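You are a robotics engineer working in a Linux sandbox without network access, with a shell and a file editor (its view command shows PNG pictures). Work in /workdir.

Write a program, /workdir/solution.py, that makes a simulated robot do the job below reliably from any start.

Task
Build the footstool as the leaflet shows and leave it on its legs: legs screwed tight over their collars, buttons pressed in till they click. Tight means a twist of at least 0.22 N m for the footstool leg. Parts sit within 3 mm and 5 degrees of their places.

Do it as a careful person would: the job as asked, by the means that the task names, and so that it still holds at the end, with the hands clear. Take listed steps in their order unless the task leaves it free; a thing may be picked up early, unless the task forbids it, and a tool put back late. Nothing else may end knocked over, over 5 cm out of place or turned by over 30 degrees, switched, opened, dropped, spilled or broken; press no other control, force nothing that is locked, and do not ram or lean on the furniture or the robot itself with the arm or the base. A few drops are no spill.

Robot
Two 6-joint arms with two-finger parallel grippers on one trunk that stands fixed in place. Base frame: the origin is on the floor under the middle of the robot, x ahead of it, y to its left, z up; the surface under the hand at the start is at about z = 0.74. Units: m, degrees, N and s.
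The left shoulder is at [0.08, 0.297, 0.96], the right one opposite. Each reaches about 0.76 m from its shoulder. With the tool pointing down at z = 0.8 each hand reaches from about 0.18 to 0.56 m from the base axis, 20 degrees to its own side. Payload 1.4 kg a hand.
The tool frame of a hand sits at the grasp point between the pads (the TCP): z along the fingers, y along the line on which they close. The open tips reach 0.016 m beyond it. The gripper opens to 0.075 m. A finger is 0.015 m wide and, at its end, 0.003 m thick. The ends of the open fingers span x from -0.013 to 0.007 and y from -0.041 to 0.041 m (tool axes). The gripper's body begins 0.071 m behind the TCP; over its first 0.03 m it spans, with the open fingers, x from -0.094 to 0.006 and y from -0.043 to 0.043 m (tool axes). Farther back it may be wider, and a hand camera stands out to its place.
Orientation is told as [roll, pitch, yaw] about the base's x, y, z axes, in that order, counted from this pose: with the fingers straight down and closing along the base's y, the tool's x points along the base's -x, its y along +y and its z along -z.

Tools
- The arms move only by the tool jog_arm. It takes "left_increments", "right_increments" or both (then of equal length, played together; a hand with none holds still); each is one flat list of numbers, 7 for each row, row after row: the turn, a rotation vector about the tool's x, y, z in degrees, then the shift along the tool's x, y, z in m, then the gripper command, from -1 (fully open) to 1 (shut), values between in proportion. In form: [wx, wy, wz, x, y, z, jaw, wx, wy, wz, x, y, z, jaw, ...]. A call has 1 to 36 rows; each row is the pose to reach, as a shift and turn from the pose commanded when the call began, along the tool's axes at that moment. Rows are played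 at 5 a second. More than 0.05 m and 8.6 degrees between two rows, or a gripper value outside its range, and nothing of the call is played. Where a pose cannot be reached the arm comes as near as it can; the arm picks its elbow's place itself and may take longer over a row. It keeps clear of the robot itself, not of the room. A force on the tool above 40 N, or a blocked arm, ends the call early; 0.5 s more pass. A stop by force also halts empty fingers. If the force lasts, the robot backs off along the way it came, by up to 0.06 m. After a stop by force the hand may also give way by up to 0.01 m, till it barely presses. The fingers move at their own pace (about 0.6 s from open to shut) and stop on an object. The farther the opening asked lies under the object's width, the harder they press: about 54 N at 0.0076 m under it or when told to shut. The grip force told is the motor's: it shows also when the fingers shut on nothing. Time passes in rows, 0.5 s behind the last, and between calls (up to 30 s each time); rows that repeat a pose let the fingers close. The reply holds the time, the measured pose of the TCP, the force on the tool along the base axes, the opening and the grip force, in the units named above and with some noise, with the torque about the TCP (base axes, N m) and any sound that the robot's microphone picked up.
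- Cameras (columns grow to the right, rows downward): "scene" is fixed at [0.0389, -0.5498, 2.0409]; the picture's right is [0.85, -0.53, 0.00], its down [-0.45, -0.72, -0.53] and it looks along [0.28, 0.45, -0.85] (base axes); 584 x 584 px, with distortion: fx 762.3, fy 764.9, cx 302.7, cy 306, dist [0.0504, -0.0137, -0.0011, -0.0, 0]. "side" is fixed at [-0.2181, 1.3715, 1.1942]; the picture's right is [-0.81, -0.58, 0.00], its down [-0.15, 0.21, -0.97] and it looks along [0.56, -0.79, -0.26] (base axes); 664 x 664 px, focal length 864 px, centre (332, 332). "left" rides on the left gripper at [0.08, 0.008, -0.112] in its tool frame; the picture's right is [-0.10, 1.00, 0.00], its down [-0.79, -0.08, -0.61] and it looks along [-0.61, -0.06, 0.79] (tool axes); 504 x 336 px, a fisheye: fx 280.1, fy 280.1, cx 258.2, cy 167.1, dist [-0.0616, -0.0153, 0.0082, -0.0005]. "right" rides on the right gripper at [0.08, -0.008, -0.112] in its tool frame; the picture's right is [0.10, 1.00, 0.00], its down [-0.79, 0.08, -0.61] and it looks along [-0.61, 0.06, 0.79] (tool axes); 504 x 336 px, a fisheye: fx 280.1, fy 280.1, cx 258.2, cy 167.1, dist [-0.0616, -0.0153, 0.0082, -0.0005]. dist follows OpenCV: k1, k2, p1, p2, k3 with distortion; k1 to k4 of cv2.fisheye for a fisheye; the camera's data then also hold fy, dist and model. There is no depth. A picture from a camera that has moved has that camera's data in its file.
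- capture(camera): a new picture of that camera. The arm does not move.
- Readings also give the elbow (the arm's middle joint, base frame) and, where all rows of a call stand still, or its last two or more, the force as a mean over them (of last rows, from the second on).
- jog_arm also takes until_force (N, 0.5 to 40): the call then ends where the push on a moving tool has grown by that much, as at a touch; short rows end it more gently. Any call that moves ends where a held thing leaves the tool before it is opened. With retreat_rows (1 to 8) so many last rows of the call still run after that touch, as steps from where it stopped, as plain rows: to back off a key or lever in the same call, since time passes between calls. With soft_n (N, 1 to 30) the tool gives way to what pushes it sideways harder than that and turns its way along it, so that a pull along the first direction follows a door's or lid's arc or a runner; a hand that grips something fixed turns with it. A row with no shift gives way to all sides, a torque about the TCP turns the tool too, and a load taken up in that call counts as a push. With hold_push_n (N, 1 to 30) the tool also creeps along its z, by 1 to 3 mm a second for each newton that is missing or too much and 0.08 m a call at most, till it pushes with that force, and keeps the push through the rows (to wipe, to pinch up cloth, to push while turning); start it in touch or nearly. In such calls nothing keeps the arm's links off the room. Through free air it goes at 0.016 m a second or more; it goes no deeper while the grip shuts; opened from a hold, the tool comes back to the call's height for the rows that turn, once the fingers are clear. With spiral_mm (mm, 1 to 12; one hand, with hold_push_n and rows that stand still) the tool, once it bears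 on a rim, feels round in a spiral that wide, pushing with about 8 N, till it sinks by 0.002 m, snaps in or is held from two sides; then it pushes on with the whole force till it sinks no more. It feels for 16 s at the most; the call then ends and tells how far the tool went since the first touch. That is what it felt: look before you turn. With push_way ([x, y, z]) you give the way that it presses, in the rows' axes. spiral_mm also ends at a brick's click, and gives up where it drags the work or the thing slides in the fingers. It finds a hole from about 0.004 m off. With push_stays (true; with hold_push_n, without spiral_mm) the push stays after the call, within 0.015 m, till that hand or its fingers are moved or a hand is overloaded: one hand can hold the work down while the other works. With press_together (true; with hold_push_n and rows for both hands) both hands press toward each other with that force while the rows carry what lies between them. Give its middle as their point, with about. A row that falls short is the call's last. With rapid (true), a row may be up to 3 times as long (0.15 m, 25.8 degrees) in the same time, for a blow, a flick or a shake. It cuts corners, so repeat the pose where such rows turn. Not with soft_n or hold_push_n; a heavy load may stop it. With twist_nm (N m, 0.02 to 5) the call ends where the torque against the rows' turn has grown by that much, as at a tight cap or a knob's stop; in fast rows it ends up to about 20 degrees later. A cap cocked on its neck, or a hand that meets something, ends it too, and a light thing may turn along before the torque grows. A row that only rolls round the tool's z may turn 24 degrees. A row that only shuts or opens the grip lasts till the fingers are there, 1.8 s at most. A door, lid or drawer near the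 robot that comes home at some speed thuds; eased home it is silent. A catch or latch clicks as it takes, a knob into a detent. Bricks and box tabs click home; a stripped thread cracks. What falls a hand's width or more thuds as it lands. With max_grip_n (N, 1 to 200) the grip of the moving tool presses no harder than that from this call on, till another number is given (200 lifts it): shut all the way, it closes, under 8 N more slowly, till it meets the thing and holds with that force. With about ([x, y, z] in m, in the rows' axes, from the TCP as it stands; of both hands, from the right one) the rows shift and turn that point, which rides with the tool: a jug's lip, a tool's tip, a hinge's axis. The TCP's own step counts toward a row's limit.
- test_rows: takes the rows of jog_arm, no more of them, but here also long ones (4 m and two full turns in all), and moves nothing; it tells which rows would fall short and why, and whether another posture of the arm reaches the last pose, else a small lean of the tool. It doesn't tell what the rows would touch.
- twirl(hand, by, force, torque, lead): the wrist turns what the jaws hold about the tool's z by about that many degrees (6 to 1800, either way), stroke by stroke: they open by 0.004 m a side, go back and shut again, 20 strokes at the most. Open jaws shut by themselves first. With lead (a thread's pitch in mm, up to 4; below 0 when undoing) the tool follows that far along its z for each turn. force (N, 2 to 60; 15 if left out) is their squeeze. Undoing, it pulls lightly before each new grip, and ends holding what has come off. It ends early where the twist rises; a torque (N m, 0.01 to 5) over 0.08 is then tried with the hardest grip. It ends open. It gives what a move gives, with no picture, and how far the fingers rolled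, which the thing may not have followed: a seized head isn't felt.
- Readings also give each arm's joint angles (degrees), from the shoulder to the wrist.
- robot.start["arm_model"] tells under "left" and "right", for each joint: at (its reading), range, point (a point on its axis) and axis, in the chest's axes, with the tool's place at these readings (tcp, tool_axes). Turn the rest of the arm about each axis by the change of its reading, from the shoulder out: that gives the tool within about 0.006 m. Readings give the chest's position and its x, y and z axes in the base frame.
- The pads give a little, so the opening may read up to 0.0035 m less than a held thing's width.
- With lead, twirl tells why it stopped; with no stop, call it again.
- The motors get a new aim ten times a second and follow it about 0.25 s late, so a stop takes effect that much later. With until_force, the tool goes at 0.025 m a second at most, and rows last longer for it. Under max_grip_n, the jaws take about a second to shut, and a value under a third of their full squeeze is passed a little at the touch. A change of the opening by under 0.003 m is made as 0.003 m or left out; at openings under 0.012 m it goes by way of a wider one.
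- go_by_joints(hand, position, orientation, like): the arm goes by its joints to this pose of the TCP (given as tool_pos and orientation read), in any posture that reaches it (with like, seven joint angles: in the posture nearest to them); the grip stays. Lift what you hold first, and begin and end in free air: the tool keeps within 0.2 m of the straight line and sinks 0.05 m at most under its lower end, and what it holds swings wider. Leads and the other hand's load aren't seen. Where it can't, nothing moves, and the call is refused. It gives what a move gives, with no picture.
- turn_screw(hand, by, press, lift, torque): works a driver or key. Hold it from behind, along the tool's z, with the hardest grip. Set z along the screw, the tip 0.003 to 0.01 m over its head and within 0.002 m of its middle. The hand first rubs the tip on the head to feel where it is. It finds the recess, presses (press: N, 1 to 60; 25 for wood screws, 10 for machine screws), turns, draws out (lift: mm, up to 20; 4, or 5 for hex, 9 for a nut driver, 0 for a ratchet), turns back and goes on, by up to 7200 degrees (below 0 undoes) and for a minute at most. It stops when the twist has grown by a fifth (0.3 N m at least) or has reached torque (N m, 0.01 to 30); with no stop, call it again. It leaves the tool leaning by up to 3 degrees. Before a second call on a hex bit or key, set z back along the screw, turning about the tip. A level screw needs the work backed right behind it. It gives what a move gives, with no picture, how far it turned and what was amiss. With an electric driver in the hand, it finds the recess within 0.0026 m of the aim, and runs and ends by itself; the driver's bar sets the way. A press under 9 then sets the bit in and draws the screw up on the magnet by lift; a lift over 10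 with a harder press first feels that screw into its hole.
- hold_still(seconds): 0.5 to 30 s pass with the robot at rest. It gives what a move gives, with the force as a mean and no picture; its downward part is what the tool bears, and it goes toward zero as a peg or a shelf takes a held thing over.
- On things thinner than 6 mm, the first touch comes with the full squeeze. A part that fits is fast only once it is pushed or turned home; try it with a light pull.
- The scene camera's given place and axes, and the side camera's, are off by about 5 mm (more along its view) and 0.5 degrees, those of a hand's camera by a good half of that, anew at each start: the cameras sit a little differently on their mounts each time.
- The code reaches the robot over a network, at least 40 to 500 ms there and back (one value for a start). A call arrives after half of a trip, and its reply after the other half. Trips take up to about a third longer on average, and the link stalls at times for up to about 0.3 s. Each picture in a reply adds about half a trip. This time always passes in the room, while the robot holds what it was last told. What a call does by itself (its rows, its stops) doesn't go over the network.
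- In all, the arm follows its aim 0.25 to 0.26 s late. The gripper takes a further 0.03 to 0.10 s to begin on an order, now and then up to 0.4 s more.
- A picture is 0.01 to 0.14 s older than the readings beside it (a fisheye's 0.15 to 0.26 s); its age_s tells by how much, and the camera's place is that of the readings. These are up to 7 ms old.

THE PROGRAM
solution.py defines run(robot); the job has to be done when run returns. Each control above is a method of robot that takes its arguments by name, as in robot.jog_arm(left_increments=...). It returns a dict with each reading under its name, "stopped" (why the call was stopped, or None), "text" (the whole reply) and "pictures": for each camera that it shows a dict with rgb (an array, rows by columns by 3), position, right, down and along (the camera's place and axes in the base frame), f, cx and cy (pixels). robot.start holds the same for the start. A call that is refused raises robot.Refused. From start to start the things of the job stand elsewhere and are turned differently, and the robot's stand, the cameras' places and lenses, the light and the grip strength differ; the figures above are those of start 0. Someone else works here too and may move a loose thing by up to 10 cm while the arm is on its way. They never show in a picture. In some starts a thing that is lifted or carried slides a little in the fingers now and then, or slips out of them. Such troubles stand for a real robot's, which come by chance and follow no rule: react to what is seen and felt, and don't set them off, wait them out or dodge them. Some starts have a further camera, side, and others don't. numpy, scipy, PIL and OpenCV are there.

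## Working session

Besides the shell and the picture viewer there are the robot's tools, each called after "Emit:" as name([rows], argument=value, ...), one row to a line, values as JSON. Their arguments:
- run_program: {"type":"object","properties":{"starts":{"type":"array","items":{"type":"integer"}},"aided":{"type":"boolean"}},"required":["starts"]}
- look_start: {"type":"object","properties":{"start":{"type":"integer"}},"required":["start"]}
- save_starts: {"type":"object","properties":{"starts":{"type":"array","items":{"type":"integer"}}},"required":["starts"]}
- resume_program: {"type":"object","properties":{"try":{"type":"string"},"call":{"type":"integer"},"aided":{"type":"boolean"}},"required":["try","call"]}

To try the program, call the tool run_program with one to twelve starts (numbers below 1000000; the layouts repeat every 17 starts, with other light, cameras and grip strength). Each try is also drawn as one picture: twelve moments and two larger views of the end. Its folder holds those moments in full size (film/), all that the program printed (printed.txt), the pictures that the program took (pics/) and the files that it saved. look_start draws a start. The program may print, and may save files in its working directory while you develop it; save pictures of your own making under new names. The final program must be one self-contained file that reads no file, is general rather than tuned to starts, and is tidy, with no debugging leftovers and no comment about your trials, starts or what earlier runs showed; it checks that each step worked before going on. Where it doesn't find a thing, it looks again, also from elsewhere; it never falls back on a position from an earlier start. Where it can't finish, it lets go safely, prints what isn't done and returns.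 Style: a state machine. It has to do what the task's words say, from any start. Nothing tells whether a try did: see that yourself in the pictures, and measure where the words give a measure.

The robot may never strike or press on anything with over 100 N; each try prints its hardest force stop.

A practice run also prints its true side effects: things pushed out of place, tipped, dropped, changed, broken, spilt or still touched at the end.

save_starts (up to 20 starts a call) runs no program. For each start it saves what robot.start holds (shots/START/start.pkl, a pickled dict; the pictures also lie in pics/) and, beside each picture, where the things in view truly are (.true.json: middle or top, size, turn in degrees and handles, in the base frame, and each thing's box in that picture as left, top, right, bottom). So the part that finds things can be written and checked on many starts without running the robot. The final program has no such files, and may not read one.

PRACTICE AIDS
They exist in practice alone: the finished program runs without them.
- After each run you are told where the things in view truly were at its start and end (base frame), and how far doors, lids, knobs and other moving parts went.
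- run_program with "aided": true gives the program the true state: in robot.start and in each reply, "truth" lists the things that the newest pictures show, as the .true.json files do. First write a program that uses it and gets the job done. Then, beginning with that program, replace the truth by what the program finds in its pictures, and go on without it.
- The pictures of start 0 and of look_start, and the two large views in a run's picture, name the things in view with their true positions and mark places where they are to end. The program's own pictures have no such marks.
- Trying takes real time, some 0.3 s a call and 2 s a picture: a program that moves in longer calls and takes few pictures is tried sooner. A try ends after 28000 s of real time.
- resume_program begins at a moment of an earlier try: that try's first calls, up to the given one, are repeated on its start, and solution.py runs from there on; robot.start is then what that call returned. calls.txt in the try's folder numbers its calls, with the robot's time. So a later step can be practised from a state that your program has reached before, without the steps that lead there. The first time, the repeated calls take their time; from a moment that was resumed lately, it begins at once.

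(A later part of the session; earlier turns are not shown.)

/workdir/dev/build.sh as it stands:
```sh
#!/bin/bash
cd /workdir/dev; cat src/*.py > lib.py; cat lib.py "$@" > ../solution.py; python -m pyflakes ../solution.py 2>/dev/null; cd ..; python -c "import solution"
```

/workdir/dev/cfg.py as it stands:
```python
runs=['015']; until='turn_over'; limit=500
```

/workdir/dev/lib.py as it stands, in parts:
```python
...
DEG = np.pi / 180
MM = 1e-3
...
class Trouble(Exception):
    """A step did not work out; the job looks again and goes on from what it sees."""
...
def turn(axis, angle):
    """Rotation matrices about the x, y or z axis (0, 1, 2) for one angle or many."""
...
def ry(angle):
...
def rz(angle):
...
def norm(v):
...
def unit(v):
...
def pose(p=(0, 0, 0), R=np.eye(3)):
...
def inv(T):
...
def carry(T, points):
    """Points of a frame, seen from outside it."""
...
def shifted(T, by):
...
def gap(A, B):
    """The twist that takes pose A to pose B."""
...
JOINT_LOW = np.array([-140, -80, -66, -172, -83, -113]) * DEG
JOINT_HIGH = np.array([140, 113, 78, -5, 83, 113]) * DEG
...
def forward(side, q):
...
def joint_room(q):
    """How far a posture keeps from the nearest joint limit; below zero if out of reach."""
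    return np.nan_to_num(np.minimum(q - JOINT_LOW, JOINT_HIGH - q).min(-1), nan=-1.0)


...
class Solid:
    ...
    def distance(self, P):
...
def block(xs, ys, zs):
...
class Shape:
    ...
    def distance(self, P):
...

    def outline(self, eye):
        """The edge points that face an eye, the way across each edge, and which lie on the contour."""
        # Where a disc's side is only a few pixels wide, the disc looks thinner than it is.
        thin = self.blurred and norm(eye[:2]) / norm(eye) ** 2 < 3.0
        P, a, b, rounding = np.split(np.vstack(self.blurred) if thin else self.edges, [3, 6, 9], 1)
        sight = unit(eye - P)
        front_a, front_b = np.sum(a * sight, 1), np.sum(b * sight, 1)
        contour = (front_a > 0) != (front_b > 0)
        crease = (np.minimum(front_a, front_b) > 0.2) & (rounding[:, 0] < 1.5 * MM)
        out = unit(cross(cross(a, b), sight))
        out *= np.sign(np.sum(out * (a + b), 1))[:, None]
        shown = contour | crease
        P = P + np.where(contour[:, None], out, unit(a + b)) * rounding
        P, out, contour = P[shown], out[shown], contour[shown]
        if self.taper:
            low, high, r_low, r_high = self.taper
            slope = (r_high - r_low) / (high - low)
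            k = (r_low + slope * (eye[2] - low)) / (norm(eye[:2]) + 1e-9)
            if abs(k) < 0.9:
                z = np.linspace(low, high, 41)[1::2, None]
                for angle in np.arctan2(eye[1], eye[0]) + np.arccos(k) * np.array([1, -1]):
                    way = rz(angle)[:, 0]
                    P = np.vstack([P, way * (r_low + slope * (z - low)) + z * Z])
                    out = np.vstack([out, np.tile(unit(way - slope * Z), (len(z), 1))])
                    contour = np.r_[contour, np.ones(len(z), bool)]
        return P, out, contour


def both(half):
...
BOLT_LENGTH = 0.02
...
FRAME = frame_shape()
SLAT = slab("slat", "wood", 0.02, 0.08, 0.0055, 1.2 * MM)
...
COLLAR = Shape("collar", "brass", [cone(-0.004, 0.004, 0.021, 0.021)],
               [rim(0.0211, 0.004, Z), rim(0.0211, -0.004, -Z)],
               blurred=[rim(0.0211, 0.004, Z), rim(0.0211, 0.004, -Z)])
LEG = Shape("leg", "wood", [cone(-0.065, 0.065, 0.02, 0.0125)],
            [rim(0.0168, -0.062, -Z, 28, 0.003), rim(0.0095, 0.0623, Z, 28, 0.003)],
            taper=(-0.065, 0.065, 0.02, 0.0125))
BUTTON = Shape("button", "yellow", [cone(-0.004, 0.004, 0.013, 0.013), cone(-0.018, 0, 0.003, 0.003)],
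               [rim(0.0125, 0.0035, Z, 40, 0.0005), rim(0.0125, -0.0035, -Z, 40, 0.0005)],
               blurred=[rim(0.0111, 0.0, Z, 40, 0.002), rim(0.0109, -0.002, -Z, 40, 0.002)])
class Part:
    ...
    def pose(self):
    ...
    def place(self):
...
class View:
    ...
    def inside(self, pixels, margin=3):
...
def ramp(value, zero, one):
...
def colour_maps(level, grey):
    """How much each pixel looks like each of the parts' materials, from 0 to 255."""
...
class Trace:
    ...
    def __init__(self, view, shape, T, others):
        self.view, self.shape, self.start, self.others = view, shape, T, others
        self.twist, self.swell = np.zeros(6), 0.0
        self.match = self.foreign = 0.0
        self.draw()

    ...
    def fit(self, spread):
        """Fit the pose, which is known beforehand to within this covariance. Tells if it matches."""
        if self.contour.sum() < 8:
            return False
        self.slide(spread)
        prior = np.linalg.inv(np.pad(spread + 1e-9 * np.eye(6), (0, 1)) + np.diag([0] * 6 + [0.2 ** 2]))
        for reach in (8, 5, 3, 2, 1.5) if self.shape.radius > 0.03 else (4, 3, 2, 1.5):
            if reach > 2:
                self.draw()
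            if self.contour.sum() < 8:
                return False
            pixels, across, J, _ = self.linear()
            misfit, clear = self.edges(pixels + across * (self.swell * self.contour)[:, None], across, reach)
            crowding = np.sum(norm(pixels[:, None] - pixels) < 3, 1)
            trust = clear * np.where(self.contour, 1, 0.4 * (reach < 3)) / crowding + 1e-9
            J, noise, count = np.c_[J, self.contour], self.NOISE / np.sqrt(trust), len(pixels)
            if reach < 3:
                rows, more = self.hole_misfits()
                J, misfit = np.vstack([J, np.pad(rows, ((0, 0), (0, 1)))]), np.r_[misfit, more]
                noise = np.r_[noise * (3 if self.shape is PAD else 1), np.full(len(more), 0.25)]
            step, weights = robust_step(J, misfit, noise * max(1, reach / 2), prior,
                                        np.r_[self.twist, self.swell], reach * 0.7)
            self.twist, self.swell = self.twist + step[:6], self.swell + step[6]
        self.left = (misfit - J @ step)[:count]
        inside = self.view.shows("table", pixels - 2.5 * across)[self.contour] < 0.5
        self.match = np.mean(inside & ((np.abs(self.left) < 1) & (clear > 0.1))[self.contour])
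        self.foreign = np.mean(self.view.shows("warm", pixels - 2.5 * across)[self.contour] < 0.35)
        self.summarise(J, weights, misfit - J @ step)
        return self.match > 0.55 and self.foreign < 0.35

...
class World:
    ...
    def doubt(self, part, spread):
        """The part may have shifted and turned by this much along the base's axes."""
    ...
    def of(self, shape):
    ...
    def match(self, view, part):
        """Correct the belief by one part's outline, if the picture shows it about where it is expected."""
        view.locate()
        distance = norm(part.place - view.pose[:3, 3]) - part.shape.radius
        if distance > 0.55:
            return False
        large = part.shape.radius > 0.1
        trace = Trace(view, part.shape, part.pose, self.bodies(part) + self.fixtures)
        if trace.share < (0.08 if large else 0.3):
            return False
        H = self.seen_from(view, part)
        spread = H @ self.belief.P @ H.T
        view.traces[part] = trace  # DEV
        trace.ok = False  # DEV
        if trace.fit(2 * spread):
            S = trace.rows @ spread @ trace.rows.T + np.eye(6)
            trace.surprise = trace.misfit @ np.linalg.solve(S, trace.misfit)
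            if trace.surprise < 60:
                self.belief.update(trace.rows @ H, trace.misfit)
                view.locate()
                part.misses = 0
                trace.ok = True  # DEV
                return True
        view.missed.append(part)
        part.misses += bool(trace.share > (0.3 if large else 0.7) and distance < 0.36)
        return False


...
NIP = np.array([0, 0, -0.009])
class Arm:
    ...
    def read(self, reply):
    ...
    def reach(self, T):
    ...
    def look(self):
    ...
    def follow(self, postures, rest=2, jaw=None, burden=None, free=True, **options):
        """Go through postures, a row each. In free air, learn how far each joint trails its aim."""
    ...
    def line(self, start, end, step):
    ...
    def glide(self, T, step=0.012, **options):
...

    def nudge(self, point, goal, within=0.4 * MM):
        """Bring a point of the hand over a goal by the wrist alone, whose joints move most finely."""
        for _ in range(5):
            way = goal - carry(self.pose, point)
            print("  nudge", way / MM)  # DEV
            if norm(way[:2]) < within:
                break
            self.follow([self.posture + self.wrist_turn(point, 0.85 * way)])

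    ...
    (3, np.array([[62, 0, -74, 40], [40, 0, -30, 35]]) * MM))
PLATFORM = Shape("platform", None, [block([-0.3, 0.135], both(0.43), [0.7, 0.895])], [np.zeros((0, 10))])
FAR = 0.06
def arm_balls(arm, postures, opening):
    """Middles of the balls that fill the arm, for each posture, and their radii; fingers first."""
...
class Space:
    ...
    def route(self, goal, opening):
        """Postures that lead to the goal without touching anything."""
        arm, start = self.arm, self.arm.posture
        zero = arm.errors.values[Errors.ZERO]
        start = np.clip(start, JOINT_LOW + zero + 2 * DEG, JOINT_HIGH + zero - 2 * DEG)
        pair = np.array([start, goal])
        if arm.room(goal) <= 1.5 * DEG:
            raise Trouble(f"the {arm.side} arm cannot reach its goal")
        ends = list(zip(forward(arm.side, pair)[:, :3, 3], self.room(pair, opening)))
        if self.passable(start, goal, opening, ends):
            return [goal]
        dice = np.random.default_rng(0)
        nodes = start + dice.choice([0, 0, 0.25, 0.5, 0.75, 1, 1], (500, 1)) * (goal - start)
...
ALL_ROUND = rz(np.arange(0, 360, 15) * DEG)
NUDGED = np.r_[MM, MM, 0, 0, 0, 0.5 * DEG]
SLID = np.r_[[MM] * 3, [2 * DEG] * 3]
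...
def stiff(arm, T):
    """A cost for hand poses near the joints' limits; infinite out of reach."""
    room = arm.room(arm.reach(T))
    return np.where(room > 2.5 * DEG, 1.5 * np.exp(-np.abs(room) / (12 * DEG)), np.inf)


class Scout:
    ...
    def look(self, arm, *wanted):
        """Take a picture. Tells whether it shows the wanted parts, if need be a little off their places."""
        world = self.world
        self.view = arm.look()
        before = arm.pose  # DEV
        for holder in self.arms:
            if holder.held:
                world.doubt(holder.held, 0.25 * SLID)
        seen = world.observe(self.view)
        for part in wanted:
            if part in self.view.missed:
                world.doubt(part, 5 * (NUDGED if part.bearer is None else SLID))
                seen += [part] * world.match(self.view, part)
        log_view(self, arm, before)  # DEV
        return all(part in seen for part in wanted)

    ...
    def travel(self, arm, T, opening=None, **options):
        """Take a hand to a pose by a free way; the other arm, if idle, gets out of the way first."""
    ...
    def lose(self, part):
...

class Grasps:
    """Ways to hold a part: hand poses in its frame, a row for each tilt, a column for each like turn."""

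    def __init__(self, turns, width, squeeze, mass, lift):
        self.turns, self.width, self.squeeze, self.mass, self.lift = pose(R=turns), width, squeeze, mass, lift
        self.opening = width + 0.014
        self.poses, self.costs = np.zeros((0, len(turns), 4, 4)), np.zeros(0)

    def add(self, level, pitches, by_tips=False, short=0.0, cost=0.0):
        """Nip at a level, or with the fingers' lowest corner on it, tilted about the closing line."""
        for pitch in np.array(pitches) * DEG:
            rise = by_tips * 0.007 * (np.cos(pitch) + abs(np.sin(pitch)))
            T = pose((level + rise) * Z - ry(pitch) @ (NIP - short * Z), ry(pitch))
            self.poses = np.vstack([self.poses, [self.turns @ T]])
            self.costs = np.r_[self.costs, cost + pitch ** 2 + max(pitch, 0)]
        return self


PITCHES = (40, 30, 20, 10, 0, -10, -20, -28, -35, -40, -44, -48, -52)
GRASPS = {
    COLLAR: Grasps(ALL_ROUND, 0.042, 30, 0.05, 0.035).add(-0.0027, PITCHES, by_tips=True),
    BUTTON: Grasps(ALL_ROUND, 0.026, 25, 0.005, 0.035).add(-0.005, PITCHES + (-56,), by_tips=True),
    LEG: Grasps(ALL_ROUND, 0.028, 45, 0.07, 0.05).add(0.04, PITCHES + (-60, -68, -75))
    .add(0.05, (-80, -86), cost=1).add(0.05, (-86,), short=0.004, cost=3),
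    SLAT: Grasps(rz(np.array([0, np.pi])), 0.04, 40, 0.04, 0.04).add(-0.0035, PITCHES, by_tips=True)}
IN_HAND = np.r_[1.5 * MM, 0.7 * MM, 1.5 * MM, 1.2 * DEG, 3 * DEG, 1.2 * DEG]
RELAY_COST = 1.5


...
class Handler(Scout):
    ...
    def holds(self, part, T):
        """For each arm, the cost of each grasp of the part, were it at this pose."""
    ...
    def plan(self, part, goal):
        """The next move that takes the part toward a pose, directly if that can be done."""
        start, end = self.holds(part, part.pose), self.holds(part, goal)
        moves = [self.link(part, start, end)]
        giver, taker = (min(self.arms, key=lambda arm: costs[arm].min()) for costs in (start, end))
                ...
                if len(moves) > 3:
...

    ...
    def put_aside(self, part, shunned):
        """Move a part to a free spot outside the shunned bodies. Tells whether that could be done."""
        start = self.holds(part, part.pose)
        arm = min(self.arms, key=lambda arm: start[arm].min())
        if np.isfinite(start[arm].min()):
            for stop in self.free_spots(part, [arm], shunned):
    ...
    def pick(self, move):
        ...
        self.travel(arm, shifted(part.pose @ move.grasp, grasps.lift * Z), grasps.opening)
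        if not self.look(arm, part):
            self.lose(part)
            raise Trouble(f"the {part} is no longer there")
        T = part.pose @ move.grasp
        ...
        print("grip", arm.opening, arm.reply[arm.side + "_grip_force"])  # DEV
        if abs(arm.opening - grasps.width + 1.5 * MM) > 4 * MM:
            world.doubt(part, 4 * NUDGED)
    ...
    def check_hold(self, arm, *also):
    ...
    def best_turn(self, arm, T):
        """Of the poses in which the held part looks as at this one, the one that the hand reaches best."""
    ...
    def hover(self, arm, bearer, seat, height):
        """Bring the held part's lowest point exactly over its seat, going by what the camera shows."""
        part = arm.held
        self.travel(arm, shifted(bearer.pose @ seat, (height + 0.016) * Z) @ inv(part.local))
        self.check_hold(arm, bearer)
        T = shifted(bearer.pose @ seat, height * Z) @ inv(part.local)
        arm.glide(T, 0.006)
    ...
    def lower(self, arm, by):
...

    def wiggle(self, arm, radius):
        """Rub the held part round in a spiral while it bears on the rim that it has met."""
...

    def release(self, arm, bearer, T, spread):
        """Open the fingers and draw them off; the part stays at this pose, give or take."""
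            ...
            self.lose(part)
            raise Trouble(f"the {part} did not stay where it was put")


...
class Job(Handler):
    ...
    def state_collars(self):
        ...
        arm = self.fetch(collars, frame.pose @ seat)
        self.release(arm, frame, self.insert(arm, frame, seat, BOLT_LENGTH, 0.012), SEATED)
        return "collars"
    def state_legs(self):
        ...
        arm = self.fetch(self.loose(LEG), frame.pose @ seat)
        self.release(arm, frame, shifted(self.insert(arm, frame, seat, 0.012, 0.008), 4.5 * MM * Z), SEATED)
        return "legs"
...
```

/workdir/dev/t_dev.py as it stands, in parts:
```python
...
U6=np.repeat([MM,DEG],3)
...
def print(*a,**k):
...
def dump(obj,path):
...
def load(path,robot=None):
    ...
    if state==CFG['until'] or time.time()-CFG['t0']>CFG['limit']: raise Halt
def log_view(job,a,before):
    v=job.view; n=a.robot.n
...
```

Emit:
resume_program(try="015_start9", call=39, aided=true)

```text
start 9: the program ran to its end; ended at 418 s after 652 calls; force stops 0; side effects: none; picture: runs/017_start9/film.png
truly, at the start (base frame, m): footstool frame middle [0.404, 0.225, 0.762], turned -92.0 degrees; leg collar middle [0.566, 0.254, 0.744], turned 13.0 degrees; leg collar middle [0.657, -0.154, 0.744], turned -11.0 degrees; leg collar middle [0.519, -0.106, 0.744], turned -168.0 degrees; leg collar middle [0.481, -0.272, 0.744], turned -164.0 degrees; footstool slat middle [0.256, 0.32, 0.746], turned 1.0 degrees; footstool slat middle [0.259, 0.105, 0.746], turned 0.0 degrees; footstool pad middle [0.432, 0.586, 0.767], turned 29.0 degrees; footstool leg middle [0.571, 0.041, 0.805], turned 135.0 degrees; footstool leg middle [0.36, -0.307, 0.805], turned 72.0 degrees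; footstool leg middle [0.409, -0.005, 0.805], turned -177.0 degrees; footstool leg middle [0.467, -0.176, 0.805], turned -9.0 degrees; footstool button middle [0.538, -0.019, 0.751], turned -105.0 degrees; footstool button middle [0.592, -0.16, 0.751], turned 142.0 degrees; footstool button middle [0.295, -0.267, 0.751], turned -93.0 degrees; footstool button middle [0.405, 0.047, 0.751], turned 78.0 degrees
truly, at the end (base frame, m): footstool frame middle [0.404, 0.225, 0.762], turned -92.0 degrees; leg collar middle [0.566, 0.254, 0.744], turned 13.0 degrees; leg collar middle [0.657, -0.154, 0.744], turned -11.0 degrees; leg collar middle [0.519, -0.106, 0.744], turned -168.0 degrees; leg collar middle [0.481, -0.272, 0.744], turned -164.0 degrees; footstool slat middle [0.256, 0.32, 0.746], turned 1.0 degrees; footstool slat middle [0.259, 0.105, 0.746], turned 0.0 degrees; footstool pad middle [0.432, 0.586, 0.767], turned 29.0 degrees; footstool leg middle [0.571, 0.041, 0.805], turned 135.0 degrees; footstool leg middle [0.36, -0.307, 0.805], turned 72.0 degrees; footstool leg middle [0.409, -0.005, 0.805], turned -177.0 degrees; footstool leg middle [0.467, -0.176, 0.805], turned -9.0 degrees; footstool button middle [0.538, -0.019, 0.751], turned -105.0 degrees; footstool button middle [0.592, -0.16, 0.751], turned 142.0 degrees; footstool button middle [0.295, -0.267, 0.751], turned -93.0 degrees; footstool button middle [0.405, 0.047, 0.751], turned 78.0 degrees
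resumed /workdir/runs/015_start9/state_39_97.6.pkl 0.0038
ended None t 322.5 real 433 cpu 3
```

```bash
cd /workdir/dev && python - <<'EOF'
from off import *
import re,collections
L=pickle.load(open('../runs/017_start9/body.pkl','rb'))
print(collections.Counter(re.sub(r'[-\d.]+','#',t)[:200] for q,t in L).most_common(4))
class A:
    side='left'
    class errors:
        stand=staticmethod(lambda:np.eye(4))
Q=np.array([q for q,t in L]); bad=np.array(['meet' in t for q,t in L])
M,R=arm_balls(A,Q,.05)
d=(PLATFORM.distance(M)-R); dm=d.min(1); who=d.argmin(1)
print(bad.sum())
for lo in np.arange(-.02,.11,.01):
    s=(dm>=lo)&(dm<lo+.01); print('%.2f'%lo,s.sum(),bad[s].sum())
for i in np.flatnonzero(bad&(dm>.02))[:40]:
    print(i,'%.3f'%dm[i],who[i],M[i,who[i]],R[who[i]],forward('left',Q[i])[:3,3],re.findall(r'meet ([^;]*); short by ([\d.]+)',L[i][1])[-1:] or L[i][1][:150])
EOF
```

```text
[('every row is in reach', 415), ("left hand would fall short: row # (row #: the arm would meet the robot's body; short by # m and # degrees; no clear posture reaches the last pose from here)", 85), ("left hand would fall short: row #, # (row #: the arm would meet the robot's body; short by # m and # degrees; no clear posture reaches the last pose from here)", 78), ("left hand would fall short: row # (row #: the arm would meet the robot's body; short by # m and # degrees; no clear posture reaches the last pose from here; it does with the tool turned by [#, #, #] d", 64)]
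235
-0.02 51 41
-0.01 27 19
0.00 39 25
0.01 35 11
0.02 36 7
0.03 31 3
0.04 42 0
0.05 42 0
0.06 52 0
0.07 93 0
0.08 68 0
0.09 0 0
0.10 0 0
83 0.032 45 [ 0.17 -0.17  0.87] 0.007 [ 0.2  -0.18  0.76] [("the robot's body", '0.009')]
125 0.029 52 [0.18 0.05 0.82] 0.017 [0.23 0.13 0.75] [("the robot's body", '0.004')]
211 0.034 52 [0.19 0.13 0.86] 0.017 [0.26 0.15 0.77] [("the robot's body", '0.003')]
306 0.032 52 [ 0.18 -0.02  0.86] 0.017 [0.26 0.01 0.77] [("the robot's body", '0.004')]
343 0.024 52 [0.18 0.07 0.86] 0.017 [0.25 0.1  0.76] [("the robot's body", '0.017')]
376 0.027 52 [0.18 0.15 0.88] 0.017 [0.24 0.19 0.79] [("the robot's body", '0.011')]
379 0.020 52 [0.17 0.09 0.84] 0.017 [0.26 0.14 0.78] [("the robot's body", '0.013')]
506 0.022 0 [0.16 0.41 0.81] 0.0017 [0.19 0.4  0.82] [("the robot's body", '0.009')]
553 0.028 23 [0.16 0.25 0.91] 0.0017 [0.17 0.27 0.92] [("the robot's body", '0.04')]
597 0.023 0 [0.1  0.34 0.92] 0.0017 [0.12 0.35 0.94] [("the robot's body", '0.028')]
```

```bash
cd /workdir/dev && python - <<'EOF'
from off import *
import re,collections,itertools
L=pickle.load(open('../runs/017_start9/body.pkl','rb'))
class A:
    side='left'
    class errors:
        stand=staticmethod(lambda:np.eye(4))
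Q=np.array([q for q,t in L]); bad=np.array(['meet' in t for q,t in L])
M,R=arm_balls(A,Q,.05)
res=[]
cam=np.zeros(len(R),bool); cam[57:63]=True
for x,zl,zh,mc in itertools.product(np.arange(.12,.18,.005),np.arange(.74,.85,.01),np.arange(.88,.96,.01),(0,.015,.03)):
    d=(block([-.3,x],both(.43),[zl,zh]).distance(M[:,::1])-R+cam*mc).min(1)
    m=np.sort(d[bad])[-3]
    res.append(((d[~bad]<m).sum(),x,zl,zh,mc,m,d[bad].max()))
for r in sorted(res)[:12]: print(np.round(r,3).tolist())
EOF
```

```text
[44.0, 0.15, 0.82, 0.89, 0.03, 0.021, 0.028]
[45.0, 0.15, 0.81, 0.89, 0.03, 0.021, 0.028]
[45.0, 0.16, 0.82, 0.9, 0.03, 0.011, 0.018]
[46.0, 0.145, 0.83, 0.89, 0.03, 0.026, 0.031]
[46.0, 0.15, 0.83, 0.89, 0.03, 0.022, 0.028]
[46.0, 0.16, 0.81, 0.9, 0.03, 0.011, 0.018]
[47.0, 0.14, 0.82, 0.89, 0.03, 0.029, 0.036]
[47.0, 0.145, 0.82, 0.89, 0.03, 0.025, 0.031]
[47.0, 0.15, 0.74, 0.89, 0.03, 0.021, 0.028]
[47.0, 0.15, 0.75, 0.89, 0.03, 0.021, 0.028]
[47.0, 0.15, 0.76, 0.89, 0.03, 0.021, 0.028]
[47.0, 0.15, 0.77, 0.89, 0.03, 0.021, 0.028]
```

```bash
cd /workdir && cat > dev/ed.py <<'EOF'
import glob
def rep(n,a,b,count=1):
    p=glob.glob('/workdir/dev/src/%s*'%n)[0] if n[0].isdigit() else '/workdir/dev/'+n
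    s=open(p).read(); assert a in s,(n,a); assert count!=1 or s.count(a)==1,(n,a,'twice'); open(p,'w').write(s.replace(a,b))
def cut(n,a,b,new):
    p=glob.glob('/workdir/dev/src/%s*'%n)[0] if n[0].isdigit() else '/workdir/dev/'+n
    s=open(p).read(); i=s.index(a); j=s.index(b,i+1) if b else len(s); open(p,'w').write(s[:i]+new+s[j:])
EOF
cd dev; python - <<'EOF'
from ed import *
rep('50','block([-0.3, 0.135], both(0.43), [0.7, 0.895])','block([-0.3, 0.172], both(0.45), [0.8, 0.92])')
rep('00','''    return np.nan_to_num(np.minimum(q - JOINT_LOW, JOINT_HIGH - q).min(-1), nan=-1.0)''',
'''    # Near its straight end the elbow turns far for a little more reach.
    return np.nan_to_num(np.minimum((q - JOINT_LOW) * [1, 1, 0.4, 1, 1, 1], JOINT_HIGH - q).min(-1), nan=-1.0)''')
rep('55','''np.where(room > 2.5 * DEG, 1.5 * np.exp(-np.abs(room) / (12 * DEG)), np.inf)''',
'''np.where(room > 1.6 * DEG, np.exp(-np.abs(room) / (10 * DEG)) + 6 * ramp(room, 6 * DEG, 0), np.inf)''')
rep('50','start = np.clip(start, JOINT_LOW + zero + 2 * DEG, JOINT_HIGH + zero - 2 * DEG)','start = np.clip(start, JOINT_LOW + zero + 4 * DEG, JOINT_HIGH + zero - 2 * DEG)')
rep('25','self.match = self.foreign = 0.0','self.match = self.foreign = self.bare = 0.0')
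rep('25','''        self.foreign = np''','''        self.bare = 1 - inside.mean()
        self.foreign = np''')
rep('30','and distance < 0.36)','and distance < 0.36 and trace.bare > 0.4)')
cut('60','class Grasps','IN_HAND =','''class Grasps:
    """Ways to hold a part: hand poses in its frame, a row for each tilt, a column for each like turn."""

    def __init__(self, turns, width, squeeze, mass, lift):
        self.turns, self.squeeze, self.mass, self.lift = pose(R=turns), squeeze, mass, lift
        self.opening = width + 0.014
        self.poses, self.costs, self.fitting_costs = np.zeros((0, len(turns), 4, 4)), np.zeros(0), np.zeros(0)

    def add(self, level, pitches, by_tips=False, short=0.0, cost=0.0, fitting_cost=0.0):
        """Nip at a level, or with the fingers' lowest corner on it, tilted about the closing line."""
        for pitch in np.array(pitches) * DEG:
            rise = by_tips * 0.007 * (np.cos(pitch) + abs(np.sin(pitch)))
            T = pose((level + rise) * Z - ry(pitch) @ (NIP - short * Z), ry(pitch))
            self.poses = np.vstack([self.poses, [self.turns @ T]])
            self.costs = np.r_[self.costs, cost + pitch ** 2 + max(pitch, 0)]
            self.fitting_costs = np.r_[self.fitting_costs, fitting_cost + 4 * ramp(abs(pitch), 28 * DEG, 55 * DEG)]
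        return self


PITCHES = (40, 30, 20, 10, 0, -10, -20, -28, -35, -40, -44, -48, -52)
GRASPS = {
    COLLAR: Grasps(ALL_ROUND, 0.042, 30, 0.05, 0.035).add(-0.0027, PITCHES, by_tips=True),
    BUTTON: Grasps(ALL_ROUND, 0.026, 25, 0.005, 0.035).add(-0.005, PITCHES + (-56,), by_tips=True),
    LEG: Grasps(ALL_ROUND, 0.033, 200, 0.07, 0.05).add(0.003, PITCHES)
    .add(0.04, (0, -20, -40, -52, -60, -68, -75), cost=0.3, fitting_cost=np.inf)
    .add(0.05, (-80, -86), cost=1, fitting_cost=np.inf).add(0.05, (-86,), short=0.004, cost=3, fitting_cost=np.inf),
    SLAT: Grasps(rz(np.array([0, np.pi])), 0.04, 40, 0.04, 0.04).add(-0.0035, PITCHES, by_tips=True)}
''')
rep('60','''        start, end = self.holds(part, part.pose), self.holds(part, goal)
''','''        start = self.holds(part, part.pose)
        end = {arm: costs + GRASPS[part.shape].fitting_costs[:, None] for arm, costs in self.holds(part, goal).items()}
''')
rep('60','''        if abs(arm.opening - grasps.width + 1.5 * MM) > 4 * MM:''','''        if abs(arm.opening + 1.5 * MM - part.shape.width(carry(move.grasp, NIP)[2])) > 4 * MM:''')
rep('05','''    def outline(self''','''    def width(self, level):
        return 2 * np.interp(level, self.taper[:2], self.taper[2:]) if self.taper else np.ptp(self.corners[:, 0])

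    def outline(self''')
cut('60','    def wiggle','    def release','''    def feel_in(self, arm, T, rim):
        """Bear lightly on the rim and rub across the hole till the part sinks. Tells whether it has."""
        part = arm.held
        goal = carry(T, part.shape.foot) + (rim - 6 * MM) * Z
        self.lower(arm, carry(part.pose, part.shape.foot)[2] - goal[2])
        for beyond in np.array([3, 4, 5, 5, 6, 0]) * MM:
            way = goal - carry(part.pose, part.shape.foot)
            print("  feel", -way / MM, arm.force)  # DEV
            if way[2] > -2.5 * MM or norm(way[:2]) > 0.012 or not beyond:
                return way[2] > -2.5 * MM and norm(way[:2]) < 5 * MM
            ahead = unit((way + self.dice.normal(0, 0.4 * MM, 3)) * [1, 1, 0])
            stroke = np.arange(0, norm(way[:2]) + beyond, 1.2 * MM)[:, None] * ahead + way * Z
            arm.follow(arm.reach(shifted(arm.pose, stroke)), free=False)

    def insert(self, arm, bearer, seat, rim, rest=0.0):
        """Lower the held part past a rim this high over its seat, down to where it comes to rest."""
        part = arm.held
        seat = inv(bearer.pose) @ self.best_turn(arm, bearer.pose @ seat)
        self.travel(arm, shifted(bearer.pose @ seat, (rim + 0.02) * Z) @ inv(part.local))
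        self.check_hold(arm, bearer)
        for _ in range(4):
            self.hover(arm, bearer, seat, rim + 3.5 * MM)
            sunk = self.feel_in(arm, bearer.pose @ seat, rim)
            self.world.doubt(self.world.of(FRAME)[0], 0.5 * NUDGED)
            if sunk:
                self.lower(arm, part.place[2] - (bearer.pose @ seat)[2, 3] - rest)
                print("lowered", gap(bearer.pose @ seat, part.pose) / U6, arm.force)  # DEV
                if part.place[2] - (bearer.pose @ seat)[2, 3] < rim - 4.5 * MM:
                    return shifted(bearer.pose @ seat, rest * Z)
            self.world.doubt(part, SLID)
            arm.glide(shifted(arm.pose, 0.01 * Z))
        raise Trouble(f"the {part} does not go in")

''')
cut('60','        part = arm.held\n        self.travel(arm, shifted(bearer.pose @ seat, (height','        T = shifted(bearer.pose @ seat, height','        part = arm.held\n')
rep('60','''        if not self.look(arm, part):
            self.lose(part)
            raise Trouble(f"the {part} did not stay''','''        if not self.look(arm, part) or bearer and norm((part.place - T[:3, 3])[:2]) > 3.5 * MM:
            self.lose(part)
            raise Trouble(f"the {part} did not stay''')
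rep('60','''            raise Trouble(f"the {part} did not stay where it was put")''','''            raise Trouble(f"the {part} did not stay where it was put")
        print("released", gap(T, part.pose) / U6)  # DEV''')
rep('90','self.insert(arm, frame, seat, BOLT_LENGTH, 0.012)','self.insert(arm, frame, seat, 0.0195)')
rep('90','shifted(self.insert(arm, frame, seat, 0.012, 0.008), 4.5 * MM * Z)','self.insert(arm, frame, seat, 0.012, 4.5 * MM)')
rep('40','def nudge(self, point, goal, within=0.4 * MM)','def nudge(self, point, goal, within=0.5 * MM)')
rep('55','''        before = arm.pose  # DEV
''','''        before = keep_view(self, arm)  # DEV
''')
rep('t_dev.py','def log_view','''def keep_view(job,a):
    v=job.view; s,c=v.smooth,v.colours; v.smooth=v.colours=None
    dump(job,'look%03d.pkl'%a.robot.n); v.smooth,v.colours=s,c
    return a.pose
def revive(path):
    job=load(path); v=job.view; v.smooth=cv2.GaussianBlur(np.float32(v.rgb),(0,0),0.7)
    v.colours=colour_maps(np.log(v.smooth+4),np.median(v.arm.greys[-12:],0)); return job
def log_view''')
EOF
echo "runs=[]; until='turn_over'; limit=1500" > cfg.py; ./build.sh t_dev.py
```

```text
(no output)
```

Emit:
run_program(starts=[1,4,5,9,15,14], aided=true)

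```text
start 1: the program ran to its end; ended at 824 s after 430 calls; force stops 0; side effects: none; picture: runs/018_start1/film.png
truly, at the start (base frame, m): footstool frame middle [0.472, 0.217, 0.762], turned 81.0 degrees; leg collar middle [0.449, -0.173, 0.744], turned -176.0 degrees; leg collar middle [0.473, -0.036, 0.744], turned 10.0 degrees; leg collar middle [0.506, -0.313, 0.744], turned 70.0 degrees; leg collar middle [0.226, -0.024, 0.744], turned 70.0 degrees; footstool slat middle [0.248, 0.305, 0.746], turned 159.0 degrees; footstool slat middle [0.255, 0.122, 0.746], turned 4.0 degrees; footstool pad middle [0.41, 0.593, 0.767], turned -93.0 degrees; footstool leg middle [0.501, -0.241, 0.805], turned -52.0 degrees; footstool leg middle [0.553, 0.024, 0.805], turned -103.0 degrees; footstool leg middle [0.552, -0.123, 0.805], turned 89.0 degrees; footstool leg middle [0.628, -0.189, 0.805], turned 89.0 degrees; footstool button middle [0.316, 0.107, 0.751], turned 38.0 degrees; footstool button middle [0.311, -0.299, 0.751], turned -86.0 degrees; footstool button middle [0.685, -0.197, 0.751], turned 143.0 degrees; footstool button middle [0.573, -0.037, 0.751], turned 45.0 degrees
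truly, at the end (base frame, m): footstool frame middle [0.447, 0.214, 0.762], turned 90.0 degrees; leg collar middle [0.369, 0.095, 0.769], turned -132.0 degrees; leg collar middle [0.525, 0.096, 0.769], turned 27.0 degrees; leg collar middle [0.369, 0.332, 0.769], turned 178.0 degrees; leg collar middle [0.525, 0.331, 0.769], turned -97.0 degrees; footstool slat middle [0.248, 0.305, 0.746], turned 159.0 degrees; footstool slat middle [0.255, 0.122, 0.746], turned 4.0 degrees; footstool pad middle [0.41, 0.593, 0.767], turned -93.0 degrees; footstool leg middle [0.368, 0.096, 0.838], turned -19.0 degrees; footstool leg middle [0.524, 0.095, 0.838], turned -98.0 degrees; footstool leg middle [0.526, 0.331, 0.838], turned 137.0 degrees; footstool leg middle [0.628, -0.189, 0.805], turned 89.0 degrees; footstool button middle [0.316, 0.107, 0.751], turned 38.0 degrees; footstool button middle [0.311, -0.299, 0.751], turned -86.0 degrees; footstool button middle [0.685, -0.197, 0.751], turned 143.0 degrees; footstool button middle [0.573, -0.037, 0.751], turned 45.0 degrees
ended ('legs', 430, 823.9) t 823.9 real 1599 cpu 29

start 4: the program ran to its end; ended at 587 s after 334 calls; force stops 0; side effects: none; picture: runs/018_start4/film.png
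truly, at the start (base frame, m): footstool frame middle [0.417, 0.108, 0.762], turned -89.0 degrees; leg collar middle [0.608, -0.17, 0.744], turned 99.0 degrees; leg collar middle [0.514, -0.345, 0.744], turned -102.0 degrees; leg collar middle [0.479, -0.082, 0.744], turned 128.0 degrees; leg collar middle [0.538, -0.161, 0.744], turned 1.0 degrees; footstool slat middle [0.262, 0.204, 0.746], turned 170.0 degrees; footstool slat middle [0.252, 0.005, 0.746], turned -8.0 degrees; footstool pad middle [0.451, 0.505, 0.767], turned 70.0 degrees; footstool leg middle [0.572, 0.04, 0.805], turned 50.0 degrees; footstool leg middle [0.61, -0.258, 0.805], turned -80.0 degrees; footstool leg middle [0.273, -0.386, 0.805], turned -100.0 degrees; footstool leg middle [0.535, -0.243, 0.805], turned 103.0 degrees; footstool button middle [0.484, -0.204, 0.751], turned -2.0 degrees; footstool button middle [0.399, -0.336, 0.751], turned 153.0 degrees; footstool button middle [0.232, -0.226, 0.751], turned -67.0 degrees; footstool button middle [0.436, -0.152, 0.751], turned -21.0 degrees
truly, at the end (base frame, m): footstool frame middle [0.399, 0.114, 0.762], turned -95.0 degrees; leg collar middle [0.31, 0.003, 0.769], turned 120.0 degrees; leg collar middle [0.331, 0.238, 0.769], turned -48.0 degrees; leg collar middle [0.466, -0.01, 0.769], turned 123.0 degrees; leg collar middle [0.486, 0.224, 0.769], turned 55.0 degrees; footstool slat middle [0.262, 0.204, 0.746], turned 170.0 degrees; footstool slat middle [0.252, 0.005, 0.746], turned -8.0 degrees; footstool pad middle [0.451, 0.505, 0.767], turned 70.0 degrees; footstool leg middle [0.273, 0.602, 0.805], turned 126.0 degrees; footstool leg middle [0.487, 0.224, 0.843], turned -10.0 degrees; footstool leg middle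 [0.273, -0.386, 0.805], turned -100.0 degrees; footstool leg middle [0.466, -0.011, 0.838], turned 117.0 degrees; footstool button middle [0.484, -0.204, 0.751], turned -2.0 degrees; footstool button middle [0.399, -0.336, 0.751], turned 153.0 degrees; footstool button middle [0.232, -0.226, 0.751], turned -67.0 degrees; footstool button middle [0.436, -0.152, 0.751], turned -21.0 degrees
ended ('legs', 334, 587.1) t 587.1 real 1190 cpu 30

start 5: the program ran to its end; ended at 320 s after 177 calls; force stops 0; side effects: none; picture: runs/018_start5/film.png
truly, at the start (base frame, m): footstool frame middle [0.448, 0.149, 0.762], turned 17.0 degrees; leg collar middle [0.432, -0.216, 0.744], turned 172.0 degrees; leg collar middle [0.486, -0.05, 0.744], turned 3.0 degrees; leg collar middle [0.51, -0.236, 0.744], turned 65.0 degrees; leg collar middle [0.552, -0.324, 0.744], turned 3.0 degrees; footstool slat middle [0.244, 0.198, 0.746], turned 0.0 degrees; footstool slat middle [0.233, 0.002, 0.746], turned -4.0 degrees; footstool pad middle [0.356, 0.473, 0.767], turned -1.0 degrees; footstool leg middle [0.343, -0.044, 0.805], turned -177.0 degrees; footstool leg middle [0.681, -0.193, 0.805], turned -139.0 degrees; footstool leg middle [0.509, -0.423, 0.805], turned 29.0 degrees; footstool leg middle [0.34, -0.364, 0.805], turned 129.0 degrees; footstool button middle [0.479, -0.16, 0.751], turned 30.0 degrees; footstool button middle [0.438, -0.419, 0.751], turned 76.0 degrees; footstool button middle [0.395, -0.023, 0.751], turned -94.0 degrees; footstool button middle [0.594, -0.031, 0.751], turned -148.0 degrees
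truly, at the end (base frame, m): footstool frame middle [0.448, 0.149, 0.762], turned 17.0 degrees; leg collar middle [0.538, 0.257, 0.769], turned -126.0 degrees; leg collar middle [0.583, 0.108, 0.769], turned 50.0 degrees; leg collar middle [0.358, 0.039, 0.769], turned 96.0 degrees; leg collar middle [0.313, 0.19, 0.769], turned 65.0 degrees; footstool slat middle [0.244, 0.198, 0.746], turned 0.0 degrees; footstool slat middle [0.233, 0.002, 0.746], turned -4.0 degrees; footstool pad middle [0.356, 0.473, 0.767], turned -1.0 degrees; footstool leg middle [0.343, -0.044, 0.805], turned -177.0 degrees; footstool leg middle [0.681, -0.193, 0.805], turned -139.0 degrees; footstool leg middle [0.509, -0.423, 0.805], turned 29.0 degrees; footstool leg middle [0.34, -0.364, 0.805], turned 129.0 degrees; footstool button middle [0.479, -0.16, 0.751], turned 30.0 degrees; footstool button middle [0.438, -0.419, 0.751], turned 76.0 degrees; footstool button middle [0.395, -0.023, 0.751], turned -94.0 degrees; footstool button middle [0.594, -0.031, 0.751], turned -148.0 degrees
ended ('legs', 175, 317.7) t 319.7 real 487 cpu 20

start 9: the program ran to its end; ended at 752 s after 355 calls; force stops 0; side effects: none; picture: runs/018_start9/film.png
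truly, at the start (base frame, m): footstool frame middle [0.404, 0.225, 0.762], turned -92.0 degrees; leg collar middle [0.566, 0.254, 0.744], turned 13.0 degrees; leg collar middle [0.657, -0.154, 0.744], turned -11.0 degrees; leg collar middle [0.519, -0.106, 0.744], turned -168.0 degrees; leg collar middle [0.481, -0.272, 0.744], turned -164.0 degrees; footstool slat middle [0.256, 0.32, 0.746], turned 1.0 degrees; footstool slat middle [0.259, 0.105, 0.746], turned 0.0 degrees; footstool pad middle [0.432, 0.586, 0.767], turned 29.0 degrees; footstool leg middle [0.571, 0.041, 0.805], turned 135.0 degrees; footstool leg middle [0.36, -0.307, 0.805], turned 72.0 degrees; footstool leg middle [0.409, -0.005, 0.805], turned -177.0 degrees; footstool leg middle [0.467, -0.176, 0.805], turned -9.0 degrees; footstool button middle [0.538, -0.019, 0.751], turned -105.0 degrees; footstool button middle [0.592, -0.16, 0.751], turned 142.0 degrees; footstool button middle [0.295, -0.267, 0.751], turned -93.0 degrees; footstool button middle [0.405, 0.047, 0.751], turned 78.0 degrees
truly, at the end (base frame, m): footstool frame middle [0.404, 0.227, 0.762], turned -92.0 degrees; leg collar middle [0.478, 0.105, 0.769], turned -2.0 degrees; leg collar middle [0.33, 0.346, 0.769], turned 94.0 degrees; leg collar middle [0.486, 0.341, 0.769], turned -79.0 degrees; leg collar middle [0.322, 0.112, 0.769], turned -106.0 degrees; footstool slat middle [0.256, 0.32, 0.746], turned 1.0 degrees; footstool slat middle [0.259, 0.105, 0.746], turned 0.0 degrees; footstool pad middle [0.432, 0.586, 0.767], turned 29.0 degrees; footstool leg middle [0.486, 0.342, 0.843], turned 163.0 degrees; footstool leg middle [0.36, -0.307, 0.805], turned 72.0 degrees; footstool leg middle [0.496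, -0.097, 0.756], turned -131.0 degrees; footstool leg middle [0.477, 0.106, 0.838], turned 10.0 degrees; footstool button middle [0.538, -0.019, 0.751], turned -105.0 degrees; footstool button middle [0.592, -0.16, 0.751], turned 142.0 degrees; footstool button middle [0.295, -0.267, 0.751], turned -93.0 degrees; footstool button middle [0.405, 0.047, 0.751], turned 78.0 degrees
ended ('legs', 353, 749.4) t 751.8 real 1146 cpu 32

start 15: the program ran to its end; ended at 855 s after 495 calls; force stops 0; side effects: none; picture: runs/018_start15/film.png
truly, at the start (base frame, m): footstool frame middle [0.538, 0.157, 0.762], turned 79.0 degrees; leg collar middle [0.352, 0.219, 0.744], turned -65.0 degrees; leg collar middle [0.264, -0.138, 0.744], turned -14.0 degrees; leg collar middle [0.536, -0.288, 0.744], turned -133.0 degrees; leg collar middle [0.46, -0.362, 0.744], turned -8.0 degrees; footstool slat middle [0.286, 0.225, 0.746], turned 1.0 degrees; footstool slat middle [0.3, 0.034, 0.746], turned 1.0 degrees; footstool pad middle [0.408, 0.501, 0.767], turned 81.0 degrees; footstool leg middle [0.518, -0.103, 0.805], turned 121.0 degrees; footstool leg middle [0.411, -0.424, 0.805], turned -81.0 degrees; footstool leg middle [0.639, -0.146, 0.805], turned -7.0 degrees; footstool leg middle [0.51, -0.203, 0.805], turned -12.0 degrees; footstool button middle [0.275, -0.203, 0.751], turned 33.0 degrees; footstool button middle [0.449, -0.098, 0.751], turned -5.0 degrees; footstool button middle [0.399, -0.345, 0.751], turned 81.0 degrees; footstool button middle [0.28, -0.359, 0.751], turned -31.0 degrees
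truly, at the end (base frame, m): footstool frame middle [0.483, 0.192, 0.762], turned 62.0 degrees; leg collar middle [0.498, 0.051, 0.769], turned -147.0 degrees; leg collar middle [0.608, 0.26, 0.769], turned 30.0 degrees; leg collar middle [0.359, 0.124, 0.769], turned -127.0 degrees; leg collar middle [0.469, 0.333, 0.769], turned 85.0 degrees; footstool slat middle [0.286, 0.225, 0.746], turned 1.0 degrees; footstool slat middle [0.3, 0.034, 0.746], turned 1.0 degrees; footstool pad middle [0.415, 0.513, 0.767], turned 90.0 degrees; footstool leg middle [0.518, -0.103, 0.805], turned 121.0 degrees; footstool leg middle [0.411, -0.424, 0.805], turned -81.0 degrees; footstool leg middle [0.497, 0.052, 0.838], turned -1.0 degrees; footstool leg middle [0.607, 0.26, 0.838], turned -13.0 degrees; footstool button middle [0.275, -0.203, 0.751], turned 33.0 degrees; footstool button middle [0.449, -0.098, 0.751], turned -5.0 degrees; footstool button middle [0.399, -0.345, 0.751], turned 81.0 degrees; footstool button middle [0.28, -0.359, 0.751], turned -31.0 degrees
ended ('legs', 495, 855.4) t 855.4 real 1874 cpu 32

start 14: the program ran to its end; ended at 769 s after 424 calls; force stops 0; side effects: stool leg is still touched; picture: runs/018_start14/film.png
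truly, at the start (base frame, m): footstool frame middle [0.537, 0.109, 0.762], turned -102.0 degrees; leg collar middle [0.262, 0.096, 0.744], turned -103.0 degrees; leg collar middle [0.306, -0.353, 0.744], turned 0.0 degrees; leg collar middle [0.641, -0.429, 0.744], turned -149.0 degrees; leg collar middle [0.268, -0.218, 0.744], turned -140.0 degrees; footstool slat middle [0.349, 0.16, 0.746], turned 172.0 degrees; footstool slat middle [0.264, -0.083, 0.746], turned -4.0 degrees; footstool pad middle [0.598, 0.501, 0.767], turned -2.0 degrees; footstool leg middle [0.603, -0.126, 0.805], turned -136.0 degrees; footstool leg middle [0.598, -0.295, 0.805], turned -105.0 degrees; footstool leg middle [0.539, -0.156, 0.805], turned 91.0 degrees; footstool leg middle [0.76, -0.32, 0.805], turned -50.0 degrees; footstool button middle [0.48, -0.135, 0.751], turned 140.0 degrees; footstool button middle [0.337, 0.023, 0.751], turned -162.0 degrees; footstool button middle [0.467, -0.416, 0.751], turned -15.0 degrees; footstool button middle [0.379, -0.053, 0.751], turned 10.0 degrees
truly, at the end (base frame, m): footstool frame middle [0.572, 0.146, 0.762], turned -116.0 degrees; leg collar middle [0.59, 0.006, 0.769], turned -158.0 degrees; leg collar middle [0.449, 0.073, 0.769], turned -57.0 degrees; leg collar middle [0.553, 0.286, 0.769], turned -38.0 degrees; leg collar middle [0.694, 0.217, 0.769], turned -88.0 degrees; footstool slat middle [0.349, 0.16, 0.746], turned 172.0 degrees; footstool slat middle [0.264, -0.083, 0.746], turned -4.0 degrees; footstool pad middle [0.598, 0.501, 0.767], turned -2.0 degrees; footstool leg middle [0.335, -0.392, 0.805], turned 134.0 degrees; footstool leg middle [0.694, 0.218, 0.839], turned -48.0 degrees; footstool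 leg middle [0.59, 0.005, 0.838], turned 83.0 degrees; footstool leg middle [0.76, -0.32, 0.805], turned -50.0 degrees; footstool button middle [0.48, -0.135, 0.751], turned 140.0 degrees; footstool button middle [0.337, 0.023, 0.751], turned -162.0 degrees; footstool button middle [0.467, -0.416, 0.751], turned -15.0 degrees; footstool button middle [0.379, -0.053, 0.751], turned 10.0 degrees
ended ('legs', 424, 768.5) t 768.5 real 1631 cpu 27
```

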